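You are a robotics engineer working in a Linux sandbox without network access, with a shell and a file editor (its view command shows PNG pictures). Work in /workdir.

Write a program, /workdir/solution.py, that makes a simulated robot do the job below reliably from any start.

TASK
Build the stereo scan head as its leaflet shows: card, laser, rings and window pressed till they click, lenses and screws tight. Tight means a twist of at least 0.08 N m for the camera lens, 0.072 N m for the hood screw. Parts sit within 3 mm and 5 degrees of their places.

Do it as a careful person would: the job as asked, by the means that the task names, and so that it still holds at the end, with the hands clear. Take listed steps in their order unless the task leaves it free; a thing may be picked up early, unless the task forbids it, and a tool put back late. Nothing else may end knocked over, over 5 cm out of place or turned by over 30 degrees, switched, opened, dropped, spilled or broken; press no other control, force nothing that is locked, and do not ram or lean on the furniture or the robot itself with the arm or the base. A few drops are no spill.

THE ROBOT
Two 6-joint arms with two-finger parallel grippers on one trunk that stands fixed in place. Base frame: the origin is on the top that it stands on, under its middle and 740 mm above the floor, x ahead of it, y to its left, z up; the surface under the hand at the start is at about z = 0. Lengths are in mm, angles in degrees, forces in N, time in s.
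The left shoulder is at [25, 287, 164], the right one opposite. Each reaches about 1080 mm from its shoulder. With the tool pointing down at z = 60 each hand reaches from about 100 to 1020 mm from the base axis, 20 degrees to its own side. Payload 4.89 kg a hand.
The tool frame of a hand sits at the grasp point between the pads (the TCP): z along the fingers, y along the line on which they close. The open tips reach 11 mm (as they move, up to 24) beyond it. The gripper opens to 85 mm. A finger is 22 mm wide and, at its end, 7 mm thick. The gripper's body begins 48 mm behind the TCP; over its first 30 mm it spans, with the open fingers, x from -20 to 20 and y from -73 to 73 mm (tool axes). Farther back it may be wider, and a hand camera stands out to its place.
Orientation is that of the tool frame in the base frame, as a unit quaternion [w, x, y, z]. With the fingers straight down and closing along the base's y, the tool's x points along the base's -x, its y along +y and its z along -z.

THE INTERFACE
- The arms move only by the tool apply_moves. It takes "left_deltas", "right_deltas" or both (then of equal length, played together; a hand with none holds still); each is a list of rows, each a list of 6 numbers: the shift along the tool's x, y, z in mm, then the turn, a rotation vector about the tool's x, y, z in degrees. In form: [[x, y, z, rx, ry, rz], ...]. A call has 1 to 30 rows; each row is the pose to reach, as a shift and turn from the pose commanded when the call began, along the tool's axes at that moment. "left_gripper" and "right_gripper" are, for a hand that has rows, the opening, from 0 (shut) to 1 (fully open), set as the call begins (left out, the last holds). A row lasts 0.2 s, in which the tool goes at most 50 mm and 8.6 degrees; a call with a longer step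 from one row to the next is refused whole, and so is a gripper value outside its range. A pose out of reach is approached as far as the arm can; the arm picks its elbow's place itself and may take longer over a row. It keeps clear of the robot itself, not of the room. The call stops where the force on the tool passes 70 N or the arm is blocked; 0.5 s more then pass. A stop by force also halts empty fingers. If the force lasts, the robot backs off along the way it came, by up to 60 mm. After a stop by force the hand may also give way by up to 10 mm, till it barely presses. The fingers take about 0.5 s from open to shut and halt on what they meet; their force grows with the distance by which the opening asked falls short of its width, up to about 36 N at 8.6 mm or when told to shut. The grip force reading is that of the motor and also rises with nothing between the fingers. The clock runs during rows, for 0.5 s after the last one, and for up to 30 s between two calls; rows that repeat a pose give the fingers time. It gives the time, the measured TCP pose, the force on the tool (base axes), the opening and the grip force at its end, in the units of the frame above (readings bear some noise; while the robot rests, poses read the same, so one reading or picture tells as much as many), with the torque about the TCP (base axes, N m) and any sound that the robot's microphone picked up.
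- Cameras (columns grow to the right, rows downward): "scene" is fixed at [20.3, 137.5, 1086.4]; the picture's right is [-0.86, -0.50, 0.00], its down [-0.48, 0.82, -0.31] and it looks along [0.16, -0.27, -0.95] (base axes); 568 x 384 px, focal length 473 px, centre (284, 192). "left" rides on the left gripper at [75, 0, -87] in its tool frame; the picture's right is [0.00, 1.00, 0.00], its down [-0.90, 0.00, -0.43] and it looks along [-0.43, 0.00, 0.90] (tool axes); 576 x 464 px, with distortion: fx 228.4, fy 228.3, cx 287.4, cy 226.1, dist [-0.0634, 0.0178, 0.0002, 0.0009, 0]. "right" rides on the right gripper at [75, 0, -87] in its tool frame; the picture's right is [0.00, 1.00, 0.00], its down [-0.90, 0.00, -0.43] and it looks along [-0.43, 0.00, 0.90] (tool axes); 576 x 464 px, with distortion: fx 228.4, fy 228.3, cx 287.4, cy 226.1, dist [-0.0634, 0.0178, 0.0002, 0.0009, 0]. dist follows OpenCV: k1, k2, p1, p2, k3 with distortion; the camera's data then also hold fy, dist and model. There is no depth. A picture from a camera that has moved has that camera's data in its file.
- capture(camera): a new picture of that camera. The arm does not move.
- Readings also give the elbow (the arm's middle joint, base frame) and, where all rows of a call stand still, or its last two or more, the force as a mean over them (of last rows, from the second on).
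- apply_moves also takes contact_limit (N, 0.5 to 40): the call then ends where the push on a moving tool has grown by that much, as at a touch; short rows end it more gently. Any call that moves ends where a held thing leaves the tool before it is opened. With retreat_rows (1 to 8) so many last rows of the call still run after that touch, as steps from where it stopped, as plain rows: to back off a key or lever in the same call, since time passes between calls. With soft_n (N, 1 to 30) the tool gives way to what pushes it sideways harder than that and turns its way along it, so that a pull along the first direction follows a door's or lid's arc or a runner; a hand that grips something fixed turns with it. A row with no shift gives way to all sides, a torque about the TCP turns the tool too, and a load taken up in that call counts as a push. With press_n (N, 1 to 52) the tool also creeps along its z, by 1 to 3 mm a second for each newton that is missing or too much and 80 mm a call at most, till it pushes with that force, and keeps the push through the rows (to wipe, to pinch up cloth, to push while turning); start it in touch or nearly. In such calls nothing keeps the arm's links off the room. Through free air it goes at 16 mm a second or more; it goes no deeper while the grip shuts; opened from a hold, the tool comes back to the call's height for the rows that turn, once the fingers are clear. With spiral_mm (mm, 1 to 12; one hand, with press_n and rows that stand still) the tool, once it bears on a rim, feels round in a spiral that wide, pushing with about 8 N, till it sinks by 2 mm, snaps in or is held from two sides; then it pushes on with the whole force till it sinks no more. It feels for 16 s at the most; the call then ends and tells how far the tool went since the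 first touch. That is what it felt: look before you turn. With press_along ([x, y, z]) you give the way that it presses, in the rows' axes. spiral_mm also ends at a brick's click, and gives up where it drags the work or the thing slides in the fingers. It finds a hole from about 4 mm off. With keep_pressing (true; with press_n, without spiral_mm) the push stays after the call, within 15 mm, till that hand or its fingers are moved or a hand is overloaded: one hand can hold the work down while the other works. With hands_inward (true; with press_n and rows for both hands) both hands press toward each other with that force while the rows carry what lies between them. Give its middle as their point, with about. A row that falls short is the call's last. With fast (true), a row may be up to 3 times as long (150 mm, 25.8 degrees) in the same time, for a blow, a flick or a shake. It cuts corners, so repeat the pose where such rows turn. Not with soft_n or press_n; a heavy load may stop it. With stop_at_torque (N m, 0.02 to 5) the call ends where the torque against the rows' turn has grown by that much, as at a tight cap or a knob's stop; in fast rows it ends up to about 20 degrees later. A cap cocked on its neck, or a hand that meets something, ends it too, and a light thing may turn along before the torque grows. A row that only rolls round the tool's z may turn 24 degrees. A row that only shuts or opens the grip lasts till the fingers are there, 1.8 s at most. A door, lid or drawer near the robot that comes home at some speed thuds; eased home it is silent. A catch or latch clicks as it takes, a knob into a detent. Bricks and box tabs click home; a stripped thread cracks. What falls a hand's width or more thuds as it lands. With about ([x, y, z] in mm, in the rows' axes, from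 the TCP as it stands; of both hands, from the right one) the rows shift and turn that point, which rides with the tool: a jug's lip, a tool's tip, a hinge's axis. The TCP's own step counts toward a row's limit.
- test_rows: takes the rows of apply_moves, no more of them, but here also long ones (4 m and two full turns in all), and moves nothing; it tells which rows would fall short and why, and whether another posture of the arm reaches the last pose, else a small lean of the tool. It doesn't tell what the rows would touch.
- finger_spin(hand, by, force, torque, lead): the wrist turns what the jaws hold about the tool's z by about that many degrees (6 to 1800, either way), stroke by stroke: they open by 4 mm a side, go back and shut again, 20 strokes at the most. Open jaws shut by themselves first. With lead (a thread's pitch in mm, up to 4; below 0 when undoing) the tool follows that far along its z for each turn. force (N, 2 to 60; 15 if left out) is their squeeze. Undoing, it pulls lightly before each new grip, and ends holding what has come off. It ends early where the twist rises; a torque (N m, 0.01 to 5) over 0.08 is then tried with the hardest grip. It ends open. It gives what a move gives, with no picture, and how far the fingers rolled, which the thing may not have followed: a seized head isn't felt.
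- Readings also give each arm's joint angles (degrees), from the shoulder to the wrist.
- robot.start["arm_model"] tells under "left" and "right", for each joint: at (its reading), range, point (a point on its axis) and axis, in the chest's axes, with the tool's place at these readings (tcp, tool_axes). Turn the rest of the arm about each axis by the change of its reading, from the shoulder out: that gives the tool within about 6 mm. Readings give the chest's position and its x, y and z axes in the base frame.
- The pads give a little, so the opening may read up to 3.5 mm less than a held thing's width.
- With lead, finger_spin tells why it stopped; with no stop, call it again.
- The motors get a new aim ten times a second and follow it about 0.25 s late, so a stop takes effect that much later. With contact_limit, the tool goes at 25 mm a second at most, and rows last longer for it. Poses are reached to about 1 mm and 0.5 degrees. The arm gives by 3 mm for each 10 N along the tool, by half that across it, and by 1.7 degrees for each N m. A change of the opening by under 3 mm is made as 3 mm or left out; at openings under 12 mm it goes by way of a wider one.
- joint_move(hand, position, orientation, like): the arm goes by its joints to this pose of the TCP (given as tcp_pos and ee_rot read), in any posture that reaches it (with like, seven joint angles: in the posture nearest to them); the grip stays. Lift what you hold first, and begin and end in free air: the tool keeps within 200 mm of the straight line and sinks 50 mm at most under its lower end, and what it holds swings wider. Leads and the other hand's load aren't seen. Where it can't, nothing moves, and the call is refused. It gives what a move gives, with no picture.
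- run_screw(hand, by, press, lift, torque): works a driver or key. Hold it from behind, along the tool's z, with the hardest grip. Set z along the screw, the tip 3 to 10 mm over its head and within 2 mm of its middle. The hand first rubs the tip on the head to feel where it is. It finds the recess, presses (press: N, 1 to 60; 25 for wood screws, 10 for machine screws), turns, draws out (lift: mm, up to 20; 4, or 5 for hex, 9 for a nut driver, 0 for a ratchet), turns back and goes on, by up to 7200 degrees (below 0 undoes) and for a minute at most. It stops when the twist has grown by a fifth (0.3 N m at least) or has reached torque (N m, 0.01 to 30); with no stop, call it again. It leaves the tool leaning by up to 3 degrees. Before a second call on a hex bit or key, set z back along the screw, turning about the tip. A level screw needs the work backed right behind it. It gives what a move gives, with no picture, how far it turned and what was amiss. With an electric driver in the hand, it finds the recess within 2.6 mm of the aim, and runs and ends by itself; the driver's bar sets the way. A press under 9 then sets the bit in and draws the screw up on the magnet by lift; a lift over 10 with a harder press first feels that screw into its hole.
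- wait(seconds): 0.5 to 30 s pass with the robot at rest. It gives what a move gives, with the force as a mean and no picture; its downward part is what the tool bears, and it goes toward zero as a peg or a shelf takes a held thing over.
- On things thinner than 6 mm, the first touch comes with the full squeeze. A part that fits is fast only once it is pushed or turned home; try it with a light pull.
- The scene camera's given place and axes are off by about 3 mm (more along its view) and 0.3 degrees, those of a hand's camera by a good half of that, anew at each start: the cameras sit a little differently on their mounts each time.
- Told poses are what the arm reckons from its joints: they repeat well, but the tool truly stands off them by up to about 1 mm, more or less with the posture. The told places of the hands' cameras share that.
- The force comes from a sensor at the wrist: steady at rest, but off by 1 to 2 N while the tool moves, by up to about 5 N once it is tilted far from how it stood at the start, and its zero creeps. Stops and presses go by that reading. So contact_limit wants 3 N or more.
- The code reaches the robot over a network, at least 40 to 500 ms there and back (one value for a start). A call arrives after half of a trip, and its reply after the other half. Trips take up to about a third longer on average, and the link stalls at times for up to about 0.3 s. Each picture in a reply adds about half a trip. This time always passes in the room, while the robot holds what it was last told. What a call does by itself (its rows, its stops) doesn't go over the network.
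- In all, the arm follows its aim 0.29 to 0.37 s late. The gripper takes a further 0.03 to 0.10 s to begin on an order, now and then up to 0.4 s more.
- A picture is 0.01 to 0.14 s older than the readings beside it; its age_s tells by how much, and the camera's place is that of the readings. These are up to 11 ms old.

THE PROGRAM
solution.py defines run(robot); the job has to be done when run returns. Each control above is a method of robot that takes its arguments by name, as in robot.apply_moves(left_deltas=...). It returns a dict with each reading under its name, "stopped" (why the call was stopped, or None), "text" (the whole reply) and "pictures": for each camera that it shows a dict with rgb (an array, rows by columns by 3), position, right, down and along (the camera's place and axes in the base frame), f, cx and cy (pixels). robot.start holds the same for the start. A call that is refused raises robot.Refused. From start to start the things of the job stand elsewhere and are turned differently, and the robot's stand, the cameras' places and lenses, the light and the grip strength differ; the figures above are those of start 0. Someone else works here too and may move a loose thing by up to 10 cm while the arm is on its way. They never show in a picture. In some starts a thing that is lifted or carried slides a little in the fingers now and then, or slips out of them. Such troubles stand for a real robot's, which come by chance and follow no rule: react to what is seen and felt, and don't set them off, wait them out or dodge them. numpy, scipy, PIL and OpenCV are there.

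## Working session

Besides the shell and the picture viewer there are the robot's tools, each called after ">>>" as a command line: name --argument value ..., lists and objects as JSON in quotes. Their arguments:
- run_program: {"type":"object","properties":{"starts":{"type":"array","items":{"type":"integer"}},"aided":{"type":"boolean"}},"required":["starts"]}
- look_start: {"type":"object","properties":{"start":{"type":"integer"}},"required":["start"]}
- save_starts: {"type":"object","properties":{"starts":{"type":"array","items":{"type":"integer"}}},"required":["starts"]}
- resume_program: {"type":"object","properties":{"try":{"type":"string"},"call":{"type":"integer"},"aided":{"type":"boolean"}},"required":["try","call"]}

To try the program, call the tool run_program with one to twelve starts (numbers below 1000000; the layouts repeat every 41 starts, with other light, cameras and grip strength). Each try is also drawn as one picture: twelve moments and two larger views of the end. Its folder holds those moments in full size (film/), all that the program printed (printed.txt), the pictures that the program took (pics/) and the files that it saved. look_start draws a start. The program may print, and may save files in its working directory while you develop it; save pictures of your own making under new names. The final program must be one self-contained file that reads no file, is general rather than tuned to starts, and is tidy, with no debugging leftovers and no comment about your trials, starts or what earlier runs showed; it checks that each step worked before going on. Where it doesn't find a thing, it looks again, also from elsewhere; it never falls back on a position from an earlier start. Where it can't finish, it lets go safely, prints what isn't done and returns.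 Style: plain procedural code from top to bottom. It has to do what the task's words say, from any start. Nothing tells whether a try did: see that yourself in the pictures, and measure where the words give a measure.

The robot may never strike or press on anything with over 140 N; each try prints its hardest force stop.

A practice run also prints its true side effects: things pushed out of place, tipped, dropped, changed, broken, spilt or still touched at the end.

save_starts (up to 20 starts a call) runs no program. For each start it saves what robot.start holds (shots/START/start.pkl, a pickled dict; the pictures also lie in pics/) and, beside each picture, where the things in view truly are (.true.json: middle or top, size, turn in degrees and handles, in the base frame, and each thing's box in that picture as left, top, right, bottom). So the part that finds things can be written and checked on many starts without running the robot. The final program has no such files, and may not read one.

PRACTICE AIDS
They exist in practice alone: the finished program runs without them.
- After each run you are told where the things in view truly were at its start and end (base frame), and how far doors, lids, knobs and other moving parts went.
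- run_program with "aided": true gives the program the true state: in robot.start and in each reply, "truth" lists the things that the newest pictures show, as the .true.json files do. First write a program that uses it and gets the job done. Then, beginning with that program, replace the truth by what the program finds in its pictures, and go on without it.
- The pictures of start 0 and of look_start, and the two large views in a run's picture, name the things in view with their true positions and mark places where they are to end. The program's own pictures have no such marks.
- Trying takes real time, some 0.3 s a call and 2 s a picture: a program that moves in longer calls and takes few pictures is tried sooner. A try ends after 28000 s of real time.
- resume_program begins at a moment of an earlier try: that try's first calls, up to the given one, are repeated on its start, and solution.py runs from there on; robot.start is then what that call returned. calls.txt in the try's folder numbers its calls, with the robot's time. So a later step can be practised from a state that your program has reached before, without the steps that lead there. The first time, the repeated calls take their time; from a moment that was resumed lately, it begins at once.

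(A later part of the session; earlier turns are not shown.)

>>> run_program --starts '[21,25,28,29,30,31,32,33,34,35,36,37]'

```text
start 21: the program ran to its end; ended at 1696 s after 729 calls; force stops 0; side effects: none; picture: runs/045_start21/film.png
truly, at the start (base frame, mm): scan head chassis middle [271.0, -88.0, 23.0], turned 107.0 degrees; copper heat sink middle [110.0, -120.0, 17.0], turned 43.0 degrees; camera module middle [337.0, -252.0, 18.0], turned 102.0 degrees; camera module middle [142.0, -41.0, 18.0], turned -25.0 degrees; scan head hood middle [386.0, -102.0, 25.0], turned -90.0 degrees; circuit card middle [385.0, -352.0, 22.0], turned -85.0 degrees; laser module middle [259.0, -384.0, 10.0], turned 158.0 degrees; camera lens middle [467.0, 104.0, 13.0], turned 70.0 degrees; camera lens middle [121.0, 103.0, 13.0], turned 146.0 degrees; lamp ring middle [378.0, 125.0, 6.0], turned 102.0 degrees; lamp ring middle [222.0, 81.0, 6.0], turned 110.0 degrees; laser window middle [451.0, -282.0, 8.0], turned 95.0 degrees; roller middle [383.0, -615.0, 27.0], turned 0.0 degrees; roller middle [323.0, -615.0, 27.0], turned 0.0 degrees; turntable leaflet middle [567.0, -815.0, 133.0], turned -90.0 degrees; cross screwdriver middle [508.0, -74.0, 15.0], turned -87.0 degrees
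truly, at the end (base frame, mm): scan head chassis middle [267.0, -97.0, 23.0], turned 82.0 degrees; camera module middle [258.0, -164.0, 24.0], turned 83.0 degrees; scan head hood middle [267.0, -96.0, 31.0], turned 82.0 degrees; camera lens middle [277.0, -29.0, 58.0], turned 175.0 degrees; camera lens middle [258.0, -164.0, 58.0], turned 9.0 degrees; hood screw middle [253.0, -200.0, 40.0], turned 38.0 degrees; lamp ring middle [258.0, -164.0, 55.0], turned -11.0 degrees; lamp ring middle [276.0, -29.0, 55.0], turned 40.0 degrees; laser window middle [274.0, -77.0, 57.0], turned -77.0 degrees; set-up leaflet middle [642.0, 470.0, 133.0], turned -90.0 degrees
chassis: done
card: done
sink: done
laser: done
module: done
module: done
hood: done
screw: done
screw: done
the head is not where it was; trying again
lens: done
lens: done
ring: done
ring: done
window: done
The scan head is built.

start 25: the program ran to its end; ended at 1094 s after 409 calls; force stops 0; side effects: none; picture: runs/045_start25/film.png
truly, at the start (base frame, mm): scan head chassis middle [298.0, -369.0, 23.0], turned -95.0 degrees; copper heat sink middle [237.0, -578.0, 17.0], turned 123.0 degrees; camera module middle [155.0, -589.0, 18.0], turned -10.0 degrees; camera module middle [459.0, -155.0, 18.0], turned 99.0 degrees; scan head hood middle [200.0, -365.0, 25.0], turned 96.0 degrees; circuit card middle [382.0, -680.0, 22.0], turned -94.0 degrees; laser module middle [119.0, -679.0, 10.0], turned -117.0 degrees; camera lens middle [406.0, -476.0, 13.0], turned -86.0 degrees; camera lens middle [462.0, -81.0, 13.0], turned -48.0 degrees; hood screw middle [438.0, -536.0, 3.0], turned -74.0 degrees; lamp ring middle [80.0, -256.0, 6.0], turned 105.0 degrees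; lamp ring middle [419.0, -225.0, 6.0], turned -15.0 degrees; laser window middle [374.0, -396.0, 8.0], turned 73.0 degrees; target tower middle [385.0, -78.0, 52.0], turned -90.0 degrees; target tower middle [385.0, -22.0, 52.0], turned -90.0 degrees; thumb screw middle [323.0, -78.0, 39.0], turned -90.0 degrees
truly, at the end (base frame, mm): scan head chassis middle [319.0, -347.0, 23.0], turned -95.0 degrees; copper heat sink middle [313.0, -324.0, 23.0], turned -95.0 degrees; camera module middle [155.0, -589.0, 18.0], turned -10.0 degrees; camera module middle [459.0, -155.0, 18.0], turned 99.0 degrees; scan head hood middle [200.0, -365.0, 25.0], turned 96.0 degrees; circuit card middle [337.0, -348.0, 24.0], turned -95.0 degrees; laser module middle [160.0, -670.0, 10.0], turned -22.0 degrees; camera lens middle [406.0, -476.0, 13.0], turned -86.0 degrees; camera lens middle [462.0, -81.0, 13.0], turned -48.0 degrees; hood screw middle [438.0, -536.0, 3.0], turned -74.0 degrees; lamp ring middle [80.0, -256.0, 6.0], turned 105.0 degrees; lamp ring middle [419.0, -225.0, 6.0], turned -15.0 degrees; laser window middle [374.0, -396.0, 8.0], turned 73.0 degrees; scan head leaflet middle [646.0, -405.0, 133.0], turned -92.0 degrees
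chassis: done
card: done
sink: done
the laser slipped out of the right hand; trying again
the laser slipped out of the right hand; trying again
not done: laser, module, module, hood, screw, screw, lens, lens, ring, ring, window

start 28: the program ran to its end; ended at 1664 s after 724 calls; force stops 0; side effects: none; picture: runs/045_start28/film.png
truly, at the start (base frame, mm): scan head chassis middle [322.0, -107.0, 23.0], turned -86.0 degrees; copper heat sink middle [247.0, -296.0, 17.0], turned -30.0 degrees; camera module middle [218.0, 149.0, 18.0], turned 178.0 degrees; camera module middle [355.0, 67.0, 18.0], turned 34.0 degrees; scan head hood middle [403.0, -100.0, 25.0], turned -90.0 degrees; circuit card middle [412.0, -319.0, 22.0], turned -72.0 degrees; laser module middle [199.0, -181.0, 10.0], turned 89.0 degrees; camera lens middle [211.0, -113.0, 13.0], turned -17.0 degrees; camera lens middle [114.0, 136.0, 13.0], turned 18.0 degrees; lamp ring middle [502.0, 135.0, 6.0], turned 111.0 degrees; hood screw middle [508.0, -332.0, 3.0], turned 15.0 degrees; lamp ring middle [208.0, 0.0, 6.0], turned 112.0 degrees; laser window middle [243.0, -200.0, 8.0], turned -106.0 degrees; roller middle [383.0, -615.0, 27.0], turned 0.0 degrees; cross screwdriver middle [483.0, -78.0, 15.0], turned -83.0 degrees; turntable leaflet middle [567.0, -815.0, 133.0], turned -90.0 degrees
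truly, at the end (base frame, mm): scan head chassis middle [328.0, -104.0, 23.0], turned -101.0 degrees; camera module middle [341.0, -37.0, 24.0], turned -100.0 degrees; scan head hood middle [328.0, -104.0, 31.0], turned -101.0 degrees; camera lens middle [341.0, -37.0, 58.0], turned 150.0 degrees; camera lens middle [315.0, -170.0, 58.0], turned 169.0 degrees; hood screw middle [348.0, -2.0, 40.0], turned 14.0 degrees; lamp ring middle [315.0, -171.0, 55.0], turned 9.0 degrees; hood screw middle [308.0, -206.0, 40.0], turned 26.0 degrees; lamp ring middle [342.0, -37.0, 55.0], turned -34.0 degrees; laser window middle [321.0, -123.0, 57.0], turned 121.0 degrees; set-up leaflet middle [642.0, 470.0, 133.0], turned -90.0 degrees; target tower middle [385.0, 278.0, 52.0], turned -90.0 degrees
chassis: done
card: done
sink: done
laser: done
module: done
module: done
hood: done
screw: done
screw: done
lens: done
lens: done
ring: done
ring: done
window: done
The scan head is built.

start 29: the program ran to its end; ended at 1672 s after 729 calls; force stops 0; side effects: none; picture: runs/045_start29/film.png
truly, at the start (base frame, mm): scan head chassis middle [295.0, -86.0, 23.0], turned -82.0 degrees; copper heat sink middle [201.0, -450.0, 17.0], turned -122.0 degrees; camera module middle [158.0, -93.0, 18.0], turned 88.0 degrees; camera module middle [284.0, 118.0, 18.0], turned -49.0 degrees; scan head hood middle [398.0, -114.0, 25.0], turned -88.0 degrees; circuit card middle [435.0, -357.0, 22.0], turned -103.0 degrees; laser module middle [205.0, -205.0, 10.0], turned -24.0 degrees; camera lens middle [273.0, -311.0, 13.0], turned -89.0 degrees; camera lens middle [347.0, 154.0, 13.0], turned -86.0 degrees; lamp ring middle [549.0, 196.0,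 6.0], turned 72.0 degrees; lamp ring middle [488.0, 8.0, 6.0], turned -76.0 degrees; laser window middle [320.0, -377.0, 8.0], turned 154.0 degrees; target tower middle [385.0, 222.0, 52.0], turned -90.0 degrees; target tower middle [385.0, 278.0, 52.0], turned -90.0 degrees; card and screw holder middle [413.0, -351.0, 8.0], turned -103.0 degrees; scan head leaflet middle [646.0, -144.0, 133.0], turned -92.0 degrees
truly, at the end (base frame, mm): scan head chassis middle [292.0, -88.0, 23.0], turned -96.0 degrees; camera module middle [285.0, -156.0, 24.0], turned 85.0 degrees; scan head hood middle [292.0, -88.0, 31.0], turned -96.0 degrees; laser module middle [286.0, -107.0, 27.0], turned 86.0 degrees; camera lens middle [299.0, -20.0, 58.0], turned 160.0 degrees; camera lens middle [285.0, -156.0, 58.0], turned 172.0 degrees; hood screw middle [281.0, -191.0, 40.0], turned -136.0 degrees; lamp ring middle [299.0, -20.0, 55.0], turned -113.0 degrees; hood screw middle [303.0, 16.0, 40.0], turned -1.0 degrees; lamp ring middle [285.0, -155.0, 55.0], turned -171.0 degrees; laser window middle [286.0, -107.0, 57.0], turned 43.0 degrees; set-up leaflet middle [642.0, 470.0, 133.0], turned -90.0 degrees
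chassis: done
card: done
sink: done
laser: done
module: done
module: done
hood: done
screw: done
screw: done
lens: done
lens: done
ring: done
ring: done
window: done
The scan head is built.

start 30: the program ran to its end; ended at 1722 s after 794 calls; force stops 0; side effects: none; picture: runs/045_start30/film.png
truly, at the start (base frame, mm): scan head chassis middle [158.0, -96.0, 23.0], turned 78.0 degrees; copper heat sink middle [291.0, -264.0, 17.0], turned 124.0 degrees; camera module middle [262.0, -55.0, 18.0], turned -99.0 degrees; camera module middle [178.0, 80.0, 18.0], turned 169.0 degrees; scan head hood middle [388.0, -158.0, 25.0], turned -96.0 degrees; circuit card middle [323.0, -401.0, 22.0], turned -62.0 degrees; laser module middle [320.0, 11.0, 10.0], turned 15.0 degrees; camera lens middle [472.0, 25.0, 13.0], turned 165.0 degrees; lamp ring middle [386.0, 89.0, 6.0], turned 125.0 degrees; lamp ring middle [471.0, 122.0, 6.0], turned -67.0 degrees; laser window middle [414.0, -445.0, 8.0], turned -87.0 degrees; scan head leaflet middle [639.0, -196.0, 133.0], turned -89.0 degrees; set-up leaflet middle [642.0, 420.0, 133.0], turned -90.0 degrees; target tower middle [385.0, 228.0, 52.0], turned -90.0 degrees; target tower middle [385.0, 172.0, 52.0], turned -90.0 degrees; cross screwdriver middle [486.0, -168.0, 15.0], turned -79.0 degrees
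truly, at the end (base frame, mm): scan head chassis middle [150.0, -91.0, 23.0], turned 76.0 degrees; camera module middle [166.0, -25.0, 24.0], turned -13.0 degrees; scan head hood middle [149.0, -91.0, 31.0], turned 76.0 degrees; laser module middle [158.0, -73.0, 27.0], turned 74.0 degrees; camera lens middle [133.0, -157.0, 58.0], turned -2.0 degrees; camera lens middle [166.0, -25.0, 58.0], turned -14.0 degrees; lamp ring middle [166.0, -25.0, 55.0], turned -98.0 degrees; hood screw middle [124.0, -192.0, 40.0], turned -58.0 degrees; lamp ring middle [133.0, -157.0, 55.0], turned -172.0 degrees; laser window middle [158.0, -72.0, 57.0], turned -54.0 degrees; set-up leaflet middle [642.0, 420.0, 133.0], turned -90.0 degrees
chassis: done
card: done
sink: done
laser: done
module: done
module: done
hood: done
screw: done
the right hand missed the screw; trying again
screw: done
lens: done
the right hand missed the lens; trying again
lens: done
ring: done
ring: done
window: done
The scan head is built.

start 31: the program ran to its end; ended at 1686 s after 750 calls; force stops 0; side effects: none; picture: runs/045_start31/film.png
truly, at the start (base frame, mm): scan head chassis middle [313.0, -35.0, 23.0], turned -87.0 degrees; copper heat sink middle [196.0, -83.0, 17.0], turned 78.0 degrees; camera module middle [72.0, 76.0, 18.0], turned -176.0 degrees; camera module middle [464.0, 133.0, 18.0], turned -91.0 degrees; scan head hood middle [401.0, -57.0, 25.0], turned -88.0 degrees; circuit card middle [459.0, -248.0, 22.0], turned -91.0 degrees; laser module middle [359.0, -399.0, 10.0], turned -73.0 degrees; camera lens middle [179.0, 3.0, 13.0], turned -73.0 degrees; camera lens middle [295.0, 155.0, 13.0], turned -101.0 degrees; hood screw middle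 [512.0, -365.0, 3.0], turned -163.0 degrees; lamp ring middle [372.0, 181.0, 6.0], turned -100.0 degrees; lamp ring middle [533.0, 232.0, 6.0], turned -133.0 degrees; scan head leaflet middle [624.0, -59.0, 133.0], turned -90.0 degrees; cross screwdriver middle [483.0, -50.0, 15.0], turned -87.0 degrees; target tower middle [385.0, 272.0, 52.0], turned -90.0 degrees; turntable leaflet middle [567.0, -765.0, 133.0], turned -90.0 degrees
truly, at the end (base frame, mm): scan head chassis middle [323.0, -31.0, 23.0], turned -93.0 degrees; camera module middle [327.0, 37.0, 24.0], turned -92.0 degrees; scan head hood middle [324.0, -30.0, 31.0], turned -93.0 degrees; camera lens middle [321.0, -98.0, 58.0], turned 177.0 degrees; camera lens middle [327.0, 37.0, 58.0], turned -19.0 degrees; hood screw middle [319.0, -134.0, 40.0], turned 62.0 degrees; lamp ring middle [327.0, 38.0, 55.0], turned 63.0 degrees; hood screw middle [328.0, 73.0, 40.0], turned -134.0 degrees; lamp ring middle [321.0, -98.0, 55.0], turned 90.0 degrees; laser window middle [319.0, -50.0, 57.0], turned -153.0 degrees; target tower middle [385.0, 328.0, 52.0], turned -90.0 degrees; set-up leaflet middle [642.0, 520.0, 133.0], turned -90.0 degrees
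chassis: done
card: done
sink: done
laser: done
module: done
module: done
hood: done
screw: done
screw: done
lens: done
lens: done
ring: done
ring: done
window: done
The scan head is built.

start 32: the program ran to its end; ended at 1983 s after 905 calls; force stops 0; side effects: none; picture: runs/045_start32/film.png
truly, at the start (base frame, mm): scan head chassis middle [187.0, -41.0, 23.0], turned -93.0 degrees; copper heat sink middle [485.0, -326.0, 17.0], turned -159.0 degrees; camera module middle [98.0, 111.0, 18.0], turned -138.0 degrees; camera module middle [117.0, -38.0, 18.0], turned -148.0 degrees; scan head hood middle [286.0, -79.0, 25.0], turned 88.0 degrees; circuit card middle [340.0, -265.0, 22.0], turned -90.0 degrees; laser module middle [327.0, -366.0, 10.0], turned -98.0 degrees; camera lens middle [358.0, 242.0, 13.0], turned 98.0 degrees; camera lens middle [32.0, 100.0, 13.0], turned 76.0 degrees; hood screw middle [418.0, -9.0, 3.0], turned 153.0 degrees; lamp ring middle [277.0, 92.0, 6.0], turned -169.0 degrees; lamp ring middle [151.0, 197.0, 6.0], turned 18.0 degrees; laser window middle [3.0, -271.0, 8.0], turned 147.0 degrees; scan head leaflet middle [542.0, -50.0, 133.0], turned -90.0 degrees; card and screw holder middle [318.0, -265.0, 8.0], turned -90.0 degrees; cross screwdriver middle [374.0, -43.0, 15.0], turned -95.0 degrees
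truly, at the end (base frame, mm): camera module middle [229.0, 100.0, 24.0], turned 71.0 degrees; scan head hood middle [206.0, 36.0, 31.0], turned -110.0 degrees; camera lens middle [229.0, 100.0, 58.0], turned 145.0 degrees; camera lens middle [183.0, -28.0, 58.0], turned -18.0 degrees; hood screw middle [241.0, 134.0, 40.0], turned -173.0 degrees; lamp ring middle [229.0, 100.0, 55.0], turned -73.0 degrees; lamp ring middle [183.0, -28.0, 55.0], turned 179.0 degrees; laser window middle [196.0, 19.0, 57.0], turned -40.0 degrees; set-up leaflet middle [542.0, 520.0, 133.0], turned -90.0 degrees
chassis: done
card: done
sink: done
laser: done
module: done
module: done
hood: done
screw: done
screw: done
the head is not where it was; trying again
lens: done
lens: done
ring: done
ring: done
window: done
The scan head is built.

start 33: the program ran to its end; ended at 1558 s after 708 calls; force stops 0; side effects: none; picture: runs/045_start33/film.png
truly, at the start (base frame, mm): scan head chassis middle [306.0, -87.0, 23.0], turned -86.0 degrees; copper heat sink middle [138.0, -159.0, 17.0], turned 90.0 degrees; camera module middle [105.0, 154.0, 18.0], turned 52.0 degrees; camera module middle [486.0, 128.0, 18.0], turned -100.0 degrees; scan head hood middle [412.0, -66.0, 25.0], turned -91.0 degrees; circuit card middle [322.0, -291.0, 22.0], turned -99.0 degrees; laser module middle [222.0, -165.0, 10.0], turned 64.0 degrees; camera lens middle [179.0, -86.0, 13.0], turned 89.0 degrees; camera lens middle [347.0, 140.0, 13.0], turned 58.0 degrees; hood screw middle [423.0, -324.0, 3.0], turned -117.0 degrees; lamp ring middle [203.0, 18.0, 6.0], turned 102.0 degrees; lamp ring middle [562.0, 233.0, 6.0], turned 138.0 degrees; laser window middle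 [514.0, -321.0, 8.0], turned -148.0 degrees; scan head leaflet middle [642.0, -73.0, 133.0], turned -90.0 degrees; target tower middle [385.0, 272.0, 52.0], turned -90.0 degrees; cross screwdriver middle [496.0, -76.0, 15.0], turned -87.0 degrees
truly, at the end (base frame, mm): scan head chassis middle [307.0, -83.0, 23.0], turned -103.0 degrees; camera module middle [292.0, -149.0, 24.0], turned 168.0 degrees; scan head hood middle [307.0, -83.0, 31.0], turned -103.0 degrees; laser module middle [299.0, -102.0, 27.0], turned 78.0 degrees; camera lens middle [292.0, -149.0, 58.0], turned -29.0 degrees; camera lens middle [322.0, -17.0, 58.0], turned 154.0 degrees; hood screw middle [284.0, -185.0, 40.0], turned -146.0 degrees; lamp ring middle [293.0, -150.0, 55.0], turned -106.0 degrees; hood screw middle [330.0, 18.0, 40.0], turned 17.0 degrees; lamp ring middle [322.0, -17.0, 55.0], turned -176.0 degrees; laser window middle [299.0, -102.0, 57.0], turned 110.0 degrees; target tower middle [385.0, 328.0, 52.0], turned -90.0 degrees; set-up leaflet middle [641.0, 520.0, 133.0], turned -90.0 degrees; roller middle [383.0, -565.0, 27.0], turned 0.0 degrees
chassis: done
card: done
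sink: done
laser: done
module: done
module: done
hood: done
screw: done
screw: done
lens: done
lens: done
ring: done
ring: done
window: done
The scan head is built.

start 34: the program ran to its end; ended at 1712 s after 727 calls; force stops 0; side effects: none; picture: runs/045_start34/film.png
truly, at the start (base frame, mm): scan head chassis middle [244.0, 27.0, 23.0], turned 89.0 degrees; copper heat sink middle [187.0, -181.0, 17.0], turned 54.0 degrees; camera module middle [333.0, 157.0, 18.0], turned -44.0 degrees; camera module middle [121.0, 76.0, 18.0], turned -141.0 degrees; scan head hood middle [327.0, -2.0, 25.0], turned -91.0 degrees; circuit card middle [401.0, -244.0, 22.0], turned -80.0 degrees; laser module middle [198.0, -326.0, 10.0], turned -169.0 degrees; camera lens middle [170.0, 8.0, 13.0], turned -6.0 degrees; camera lens middle [69.0, -64.0, 13.0], turned 85.0 degrees; lamp ring middle [155.0, 160.0, 6.0], turned -65.0 degrees; lamp ring middle [416.0, 131.0, 6.0], turned -156.0 degrees; laser window middle [253.0, -155.0, 8.0], turned 11.0 degrees; target tower middle [335.0, 272.0, 52.0], turned -90.0 degrees; target tower middle [335.0, 328.0, 52.0], turned -90.0 degrees; scan head leaflet middle [596.0, -109.0, 133.0], turned -88.0 degrees; cross screwdriver middle [414.0, -30.0, 15.0], turned -102.0 degrees
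truly, at the end (base frame, mm): scan head chassis middle [248.0, 14.0, 23.0], turned 71.0 degrees; copper heat sink middle [249.0, -9.0, 23.0], turned 71.0 degrees; camera module middle [226.0, -50.0, 24.0], turned -108.0 degrees; scan head hood middle [248.0, 13.0, 31.0], turned 71.0 degrees; circuit card middle [232.0, 19.0, 24.0], turned 71.0 degrees; camera lens middle [270.0, 78.0, 58.0], turned 165.0 degrees; camera lens middle [226.0, -50.0, 58.0], turned -2.0 degrees; hood screw middle [214.0, -85.0, 40.0], turned -121.0 degrees; lamp ring middle [270.0, 78.0, 55.0], turned -158.0 degrees; lamp ring middle [226.0, -51.0, 55.0], turned 65.0 degrees; laser window middle [258.0, 31.0, 57.0], turned -172.0 degrees; set-up leaflet middle [592.0, 520.0, 133.0], turned -90.0 degrees; target tower middle [335.0, 328.0, 52.0], turned -90.0 degrees
chassis: done
card: done
sink: done
laser: done
module: done
module: done
hood: done
screw: done
screw: done
lens: done
lens: done
ring: done
ring: done
window: done
The scan head is built.

start 35: the program ran to its end; ended at 1632 s after 752 calls; force stops 0; side effects: none; picture: runs/045_start35/film.png
truly, at the start (base frame, mm): scan head chassis middle [266.0, -59.0, 23.0], turned -84.0 degrees; copper heat sink middle [142.0, -165.0, 17.0], turned 32.0 degrees; camera module middle [229.0, -219.0, 18.0], turned -91.0 degrees; camera module middle [58.0, 133.0, 18.0], turned 38.0 degrees; scan head hood middle [353.0, -50.0, 25.0], turned -90.0 degrees; circuit card middle [348.0, -328.0, 22.0], turned -127.0 degrees; laser module middle [10.0, -210.0, 10.0], turned 120.0 degrees; camera lens middle [233.0, 107.0, 13.0], turned 130.0 degrees; camera lens middle [79.0, 201.0, 13.0], turned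 75.0 degrees; lamp ring middle [129.0, 37.0, 6.0], turned 57.0 degrees; lamp ring middle [348.0, 123.0, 6.0], turned -120.0 degrees; laser window middle [104.0, -40.0, 8.0], turned 159.0 degrees; scan head leaflet middle [586.0, -65.0, 133.0], turned -91.0 degrees; target tower middle [335.0, 272.0, 52.0], turned -90.0 degrees; target tower middle [335.0, 328.0, 52.0], turned -90.0 degrees; cross screwdriver middle [436.0, -71.0, 15.0], turned -92.0 degrees
truly, at the end (base frame, mm): scan head chassis middle [267.0, -57.0, 23.0], turned -86.0 degrees; camera module middle [263.0, 11.0, 24.0], turned -175.0 degrees; scan head hood middle [268.0, -57.0, 31.0], turned -86.0 degrees; camera lens middle [272.0, -125.0, 58.0], turned -178.0 degrees; camera lens middle [263.0, 11.0, 58.0], turned -156.0 degrees; hood screw middle [260.0, 46.0, 40.0], turned 51.0 degrees; lamp ring middle [263.0, 11.0, 55.0], turned -179.0 degrees; lamp ring middle [272.0, -125.0, 55.0], turned 48.0 degrees; laser window middle [265.0, -77.0, 57.0], turned 63.0 degrees; set-up leaflet middle [592.0, 520.0, 133.0], turned -90.0 degrees; target tower middle [335.0, 328.0, 52.0], turned -90.0 degrees
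chassis: done
card: done
sink: done
laser: done
module: done
module: done
hood: done
screw: done
the fingers have slid off the screw; trying again
screw: done
lens: done
lens: done
ring: done
ring: done
window: done
The scan head is built.

start 36: the program ran to its end; ended at 1770 s after 757 calls; force stops 0; side effects: none; picture: runs/045_start36/film.png
truly, at the start (base frame, mm): scan head chassis middle [219.0, -107.0, 23.0], turned -131.0 degrees; copper heat sink middle [196.0, -393.0, 17.0], turned -77.0 degrees; camera module middle [228.0, 48.0, 18.0], turned 28.0 degrees; camera module middle [257.0, 140.0, 18.0], turned -59.0 degrees; scan head hood middle [390.0, -84.0, 25.0], turned -94.0 degrees; circuit card middle [450.0, -296.0, 22.0], turned -79.0 degrees; laser module middle [226.0, -322.0, 10.0], turned 103.0 degrees; camera lens middle [130.0, 79.0, 13.0], turned -124.0 degrees; camera lens middle [489.0, 180.0, 13.0], turned 84.0 degrees; hood screw middle [301.0, -254.0, 3.0], turned -89.0 degrees; lamp ring middle [366.0, 144.0, 6.0], turned -27.0 degrees; hood screw middle [342.0, -365.0, 3.0], turned -45.0 degrees; lamp ring middle [468.0, 104.0, 6.0], turned -133.0 degrees; laser window middle [173.0, -301.0, 8.0], turned -167.0 degrees; scan head leaflet middle [649.0, -81.0, 133.0], turned -91.0 degrees; cross screwdriver middle [504.0, -89.0, 15.0], turned -86.0 degrees
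truly, at the end (base frame, mm): scan head chassis middle [210.0, -94.0, 23.0], turned -148.0 degrees; camera module middle [268.0, -59.0, 24.0], turned 33.0 degrees; scan head hood middle [211.0, -94.0, 31.0], turned -149.0 degrees; camera lens middle [268.0, -59.0, 58.0], turned -72.0 degrees; camera lens middle [153.0, -130.0, 58.0], turned -47.0 degrees; lamp ring middle [269.0, -59.0, 55.0], turned 79.0 degrees; hood screw middle [299.0, -40.0, 40.0], turned -79.0 degrees; lamp ring middle [153.0, -130.0, 55.0], turned -117.0 degrees; laser window middle [192.0, -101.0, 57.0], turned 14.0 degrees; set-up leaflet middle [642.0, 470.0, 133.0], turned -90.0 degrees; target tower middle [385.0, 278.0, 52.0], turned -90.0 degrees
chassis: done
card: done
sink: done
laser: done
module: done
module: done
hood: done
screw: done
screw: done
lens: done
lens: done
ring: done
ring: done
window: done
The scan head is built.

start 37: the program ran to its end; ended at 1779 s after 785 calls; force stops 0; side effects: none; picture: runs/045_start37/film.png
truly, at the start (base frame, mm): scan head chassis middle [239.0, -85.0, 23.0], turned -130.0 degrees; copper heat sink middle [488.0, -260.0, 17.0], turned 24.0 degrees; camera module middle [204.0, 132.0, 18.0], turned 141.0 degrees; camera module middle [419.0, 66.0, 18.0], turned -70.0 degrees; scan head hood middle [398.0, -92.0, 25.0], turned -89.0 degrees; circuit card middle [425.0, -299.0, 22.0], turned -94.0 degrees; laser module middle [343.0, -450.0, 10.0], turned 170.0 degrees; camera lens middle [263.0, 89.0, 13.0], turned 122.0 degrees; camera lens middle [101.0, 40.0, 13.0], turned -40.0 degrees; lamp ring middle [327.0, 135.0, 6.0], turned -88.0 degrees; hood screw middle [520.0, -311.0, 3.0], turned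 -11.0 degrees; lamp ring middle [455.0, 176.0, 6.0], turned -79.0 degrees; laser window middle [315.0, -260.0, 8.0], turned 46.0 degrees; scan head leaflet middle [642.0, -100.0, 133.0], turned -90.0 degrees; card and screw holder middle [403.0, -298.0, 8.0], turned -94.0 degrees; cross screwdriver middle [487.0, -78.0, 15.0], turned -96.0 degrees
truly, at the end (base frame, mm): scan head chassis middle [242.0, -83.0, 23.0], turned -154.0 degrees; camera module middle [303.0, -53.0, 24.0], turned -63.0 degrees; scan head hood middle [242.0, -82.0, 31.0], turned -154.0 degrees; camera lens middle [180.0, -112.0, 58.0], turned -45.0 degrees; camera lens middle [303.0, -53.0, 58.0], turned -77.0 degrees; lamp ring middle [303.0, -53.0, 55.0], turned 27.0 degrees; hood screw middle [335.0, -38.0, 40.0], turned 146.0 degrees; lamp ring middle [181.0, -112.0, 55.0], turned -83.0 degrees; laser window middle [222.0, -87.0, 57.0], turned -124.0 degrees; set-up leaflet middle [642.0, 470.0, 133.0], turned -90.0 degrees
chassis: done
card: done
sink: done
the laser slipped out of the right hand; trying again
laser: done
module: done
module: done
hood: done
the fingers have slid off the screw; trying again
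screw: done
the screw slipped out of the right hand; trying again
screw: done
lens: done
lens: done
ring: done
ring: done
window: done
The scan head is built.
```

```bash
cd /workdir; cat dev/rep | head -40; dev/rep 045; dev/sm 045_start25 '^$' 220 | head -120
```

```text
#!/bin/bash
# one line per step for each start of a run
for d in $(ls -d /workdir/runs/$1* | sort -V); do python3 - $d <<'PY'
import sys,re
L=open(sys.argv[1]+'/log.txt').read().split('\n'); out=[]; cur=None; t=0
for l in L:
    m=re.match(r'#\d+ ([\d.]+) ',l)
    if m: t=float(m[1])
    if l.startswith('====='): cur=dict(k=l.split()[2][:3],t=t,p=0,x=''); out.append(cur)
    if cur is None: continue
    cur['e']=t
    if '> probe' in l: cur['p']+=1
    if '> TROUBLE' in l: cur['x']+='!'
    if '> SLID' in l: cur['x']+='s'
    if 'passed its limit' in l or 'blocked' in l: cur['x']+='F'
    if 'out of reach' in l: cur['x']+='R'
    if '> stiff' in l: cur['x']+='q'
    if 'by look_round' in l and cur['k']!='cha': cur['x']+='l'
def sq(x): return ''.join(c+(str(x.count(c)) if x.count(c)>1 else '') for c in dict.fromkeys(x))
print(sys.argv[1].split('/')[-1][4:],*[f"{c['k']}{c['e']-c['t']:.0f}"+(f"p{c['p']}" if c['p']>1 else '')+sq(c['x']) for c in out],*[l.split('real')[1] for l in L if '> cpu' in l])
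PY
done
start21 cha150 car62 sin53 las69 mod64p4 mod56p2 hoo50 scr280 scr313 len192l3! len271l6 rin40 rin43 win50  1389.86
start25 cha226 car46 sin65 las755!2l14  1027.13
start28 cha151 car52 sin45 las82 mod53p2 mod81p5 hoo60l3 scr299p10 scr325p5 len180 len177 rin47 rin44 win64  1421.46
start29 cha158 car62p2 sin92 las88p2 mod66l3 mod48 hoo42 scr284 scr292 len171 len213l3 rin50 rin45 win58  1356.1
start30 cha145 car68p5 sin61p2 las67 mod64p6 mod53 hoo45 scr267p3 scr336! len168 len300! rin38 rin49 win58  1403.2
start31 cha149 car51 sin57p3 las82 mod42 mod63 hoo41 scr383p16 scr327p16 len160 len173 rin52 rin42 win63  1393.71
start32 cha182 car55 sin52 las84p2 mod34 mod80p7 hoo44 scr260 scr297 len239l3! len216l3 rin47 rin301l7 win88  1795.99
start33 cha146 car56 sin39 las81 mod42 mod39 hoo38 scr270p2 scr313p2 len224l3 len169 rin41 rin43 win53  1286.29
start34 cha153 car63p2 sin46 las82 mod43 mod82p2 hoo45 scr293p3 scr294 len182 len282l3 rin47 rin37 win58  1398.64
start35 cha148 car59p2 sin49 las85p2 mod51 mod68p3 hoo38 scr269 scr356p2! len177 len197 rin39 rin36 win57  1317.83
start36 cha146 car56p2 sin99p4 las118 mod50 mod41p2 hoo38 scr291p2l3 scr373 len217 len203l3 rin44 rin36 win58  1713.05
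start37 cha139 car48 sin48 las172!l7 mod44 mod52p3 hoo85p5l3 scr291p4! scr353!l7 len228l3 len179l3 rin40 rin36 win63  1523.11
 > bench 740 -132
===== 0 chassis 2
 > bench 735 -128
 > calibrated left ring 0.72 [-0.23 2.35 3.97 -0.06 0.2 0.1 ]
 > calibrated right chassis 0.97 [-0.14 0.96 2.17 -0.15 -0.01 -0.24]
 > close chassis [0.83 0.76 0.83 0.76 0.83 0.76] 0.39 [ 0.06 0.96 0. 0. 0. -0. ]
 > way chassis left 9.51 False 66 20.0
 > close chassis [0.79 0.65 0.79 0.56 0.79 0.65] 0.38 [ 0.44 -0.78 0. 0. 0. 0.03]
 > short -0.05 [ 0.46 -0.03 -0.11 0.04 -0.14 -0.02]
 > rose 0.3
 > close chassis [0.84 0.77 0.84 0.77 0.84 0.77] 0.39 [-0.29 -0.21 0. 0. 0. -0.06]
===== 1 card 104
 > way card right 54.46 True 21.6 0.0
 > close holder [0.89 0.85 0.89 0.85 0.89 0.85] 0.89 [-1.13 -0.14 0. 0. 0. -0.06]
 > close card [0.2 0.63 0. 0.13] 0.8 [ 1.15 0.14 0. 0. 0. -0.06]
 > short -0.93 [ 0.62 0.02 0.93 0.25 0.23 -0.26]
 > rose 0.1
 > head 0.98 1 358 [-0.1 -0.19 0. 0. 0. -0.04]
 > touch 7.9
 > probe [0. 0.] [0.59 0.33] 4.2
 > pressed 24 True -0.1
 > top -1.02
 > fitted card -1.02
 > head 1.0 1 394 [-1.34 -0.46 0. 0. 0. -0.11]
===== 2 sink 129
 > way sink right 10.43 False 41 20.0
 > close sink [0.88 0.88 0.87] 0.92 [-0.62 -0.29 0. 0. 0. 2.12]
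 > short -0.11 [-0.23 0.2 0.03 0.16 -0.01 -0.2 ]
 > rose 0.2
 > way sink right 53.47 True 41 0.0
 > close sink [0.72 0.75 0.72 0.37] 0.85 [ 0.8 -0.05 0. -0. -0. -90.9 ]
 > short -0.8 [ 0.2 -0.34 0.8 0.22 0.06 -0.16]
 > rose 0.2
 > head 1.01 1 408 [0.2 0.13 0. 0. 0. 0.06]
 > touch 0.4
 > probe [0. 0.] [ 0.32 -0.56] 0.4
 > top -0.62
 > fitted sink -0.62
 > head 0.93 1 451 [-0.04 -0.2 0. 0. 0. 0.07]
===== 3 laser 163
 > way laser right 10.19 False 36 20.0
 > close laser [0.83 0.32 0.84 0.33 0.21 0.2 ] 0.94 [ 0. 0.07 0.16 0.15 0. -0. ]
 > short -0.53 [-0.23 -0.41 0.49 0.01 -0.04 -0.05]
 > rose -0.1
 > TROUBLE the laser slipped out of the right hand
 > way laser right 9.83 False 36 20.0
 > close laser [0.83 0.32 0.82 0.36 0.33 0.33] 0.95 [ 0. 0.14 0.07 0.33 0. -0. ]
 > short -0.53 [-0.02 0.29 0.56 0.13 0.07 -0.23]
 > rose 0.1
 > way laser right 9.12 False 36 40.0
 > close laser [0.88 0.38 0.88 0.38 0.24 0.19] 0.94 [ 0. -2.29 -0.04 0.18 0. -0. ]
 > short -0.62 [-0.56 0.53 0.33 -0.19 -0.03 -0.17]
 > rose 0.0
 > way laser right -0.81 False 57.8 0.0
 > close laser [0.93 0.36 0.93 0.36 0.19] 0.94 [ 0. -0.78 -0.2 0.36 0. -0. ]
 > short -0.85 [-0.22 -0.59 0.85 -0.07 0.25 0.16]
 > rose 0.6
 > TROUBLE the laser slipped out of the right hand
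 > way laser right 10.76 False 36 20.0
 > close laser [0.83 0.35 0.83 0.33 0.18 0.1 ] 0.95 [-0.28 0.28 0.13 0.52 0.52 0. ]
 > short 0.17 [ 0.06 -0.35 -0.16 -0.01 0.02 0.08]
 > rose 0.2
 > way laser right 9.12 False 36 40.0
 > close laser [0.9 0.4 0.89 0.38 0.23 0.15] 0.96 [-0.04 0.04 0.33 -0.25 -0.25 0. ]
 > short -0.92 [-0.42 -0.03 0.84 -0.13 -0.19 0.01]
 > rose 0.1
 > way laser right -0.81 False 57.8 0.0
 > close laser [0.95 0.36 0.94 0.36 0.19] 0.95 [ 0.04 -0.04 -0.62 0.09 0.09 0. ]
 > short -0.15 [ 0.03 -0.02 0.15 0.13 0.09 0.17]
 > rose 0.0
 > way laser right -3.65 False 36 20.0
 > close laser [0.86 0.34 0.86 0.33 0.17] 0.94 [-0.42 0.42 0.47 -0.02 -0.02 0. ]
 > short -0.43 [-0.12 -0.23 0.42 0.14 0.01 -0.12]
 > rose 0.0
 > way laser right -4.87 False 36 40.0
 > close laser [0.88 0.39 0.87 0.37 0.22 0.17] 0.96 [ 0.43 -0.43 -0.05 -0.22 -0.22 0. ]
 > short -0.02 [ 0.02 -0.39 0.04 0.02 -0.04 -0.05]
 > rose 0.0
 > way laser right -5.4 False 57.8 20.0
 > close laser [0.95 0.38 0.94 0.36 0.17 0.13] 0.95 [-0.08 0.08 -0.33 -0.38 -0.38 0. ]
 > short -0.26 [-0.05 -0.44 0.26 -0.3 0.23 -0.06]
 > rose -0.4
 > way laser right -6.86 False 57.8 40.0
 > close laser [0.93 0.38 0.92 0.36 0.1 ] 0.94 [ 0.22 -0.22 -0.46 -0.09 -0.09 0. ]
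 > short -0.87 [-0.46 -0.24 0.75 0.15 -0.03 0.12]
 > rose 0.1
 > way laser right -14.33 False 57.8 0.0
 > close laser [0.94 0.36 0.93 0.37 0.2 ] 0.95 [ 0.31 -0.31 -0.64 0.19 0.19 0. ]
 > short -0.65 [ 0. -0.64 0.65 -0.09 0.13 -0.14]
 > rose 0.2
 > way laser right -17.65 False 36 20.0
 > close laser [0.83 0.35 0.83 0.33 0.18 0.11] 0.94 [-0.39 0.39 -0.05 0.06 0.06 0. ]
 > short -0.93 [-0.16 -0.53 0.93 0.04 0. -0.17]
 > rose 0.0
 > way laser right -18.88 False 36 40.0
 > close laser [0.9 0.4 0.89 0.38 0.22 0.15] 0.96 [-0.01 0.01 0.02 0.1 0.1 0. ]
 > short -0.32 [-0.38 -0.14 0.09 -0.04 -0.03 -0.06]
 > rose 0.0
 > way laser right -19.4 False 57.8 20.0
 > close laser [0.94 0.38 0.94 0.36 0.18 0.16] 0.95 [ 0.09 -0.09 -0.3 -0.09 -0.09 0. ]
 > short -0.26 [-0.51 -0.34 0.09 0.03 0.06 0.13]
 > rose 0.2
 > way laser right -20.87 False 57.8 40.0
 > close laser [0.92 0.38 0.92 0.36 0.18 0.17] 0.94 [-0.13 0.13 -0.41 -0.11 -0.11 0. ]
 > short -0.27 [-0.23 -0.3 0.16 -0.05 0.03 0.22]
 > rose 0.2
 > way laser right -28.33 False 57.8 0.0
 > close laser [0.93 0.36 0.93 0.36 0.13 0.12] 0.94 [ 0.7 -0.7 -0.1 0.01 0.01 0. ]
 > short -0.05 [-0.26 -0.39 0.05 0.11 -0.02 -0.09]
 > rose 0.1
 > cpu 333.87 real 1027.13
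```

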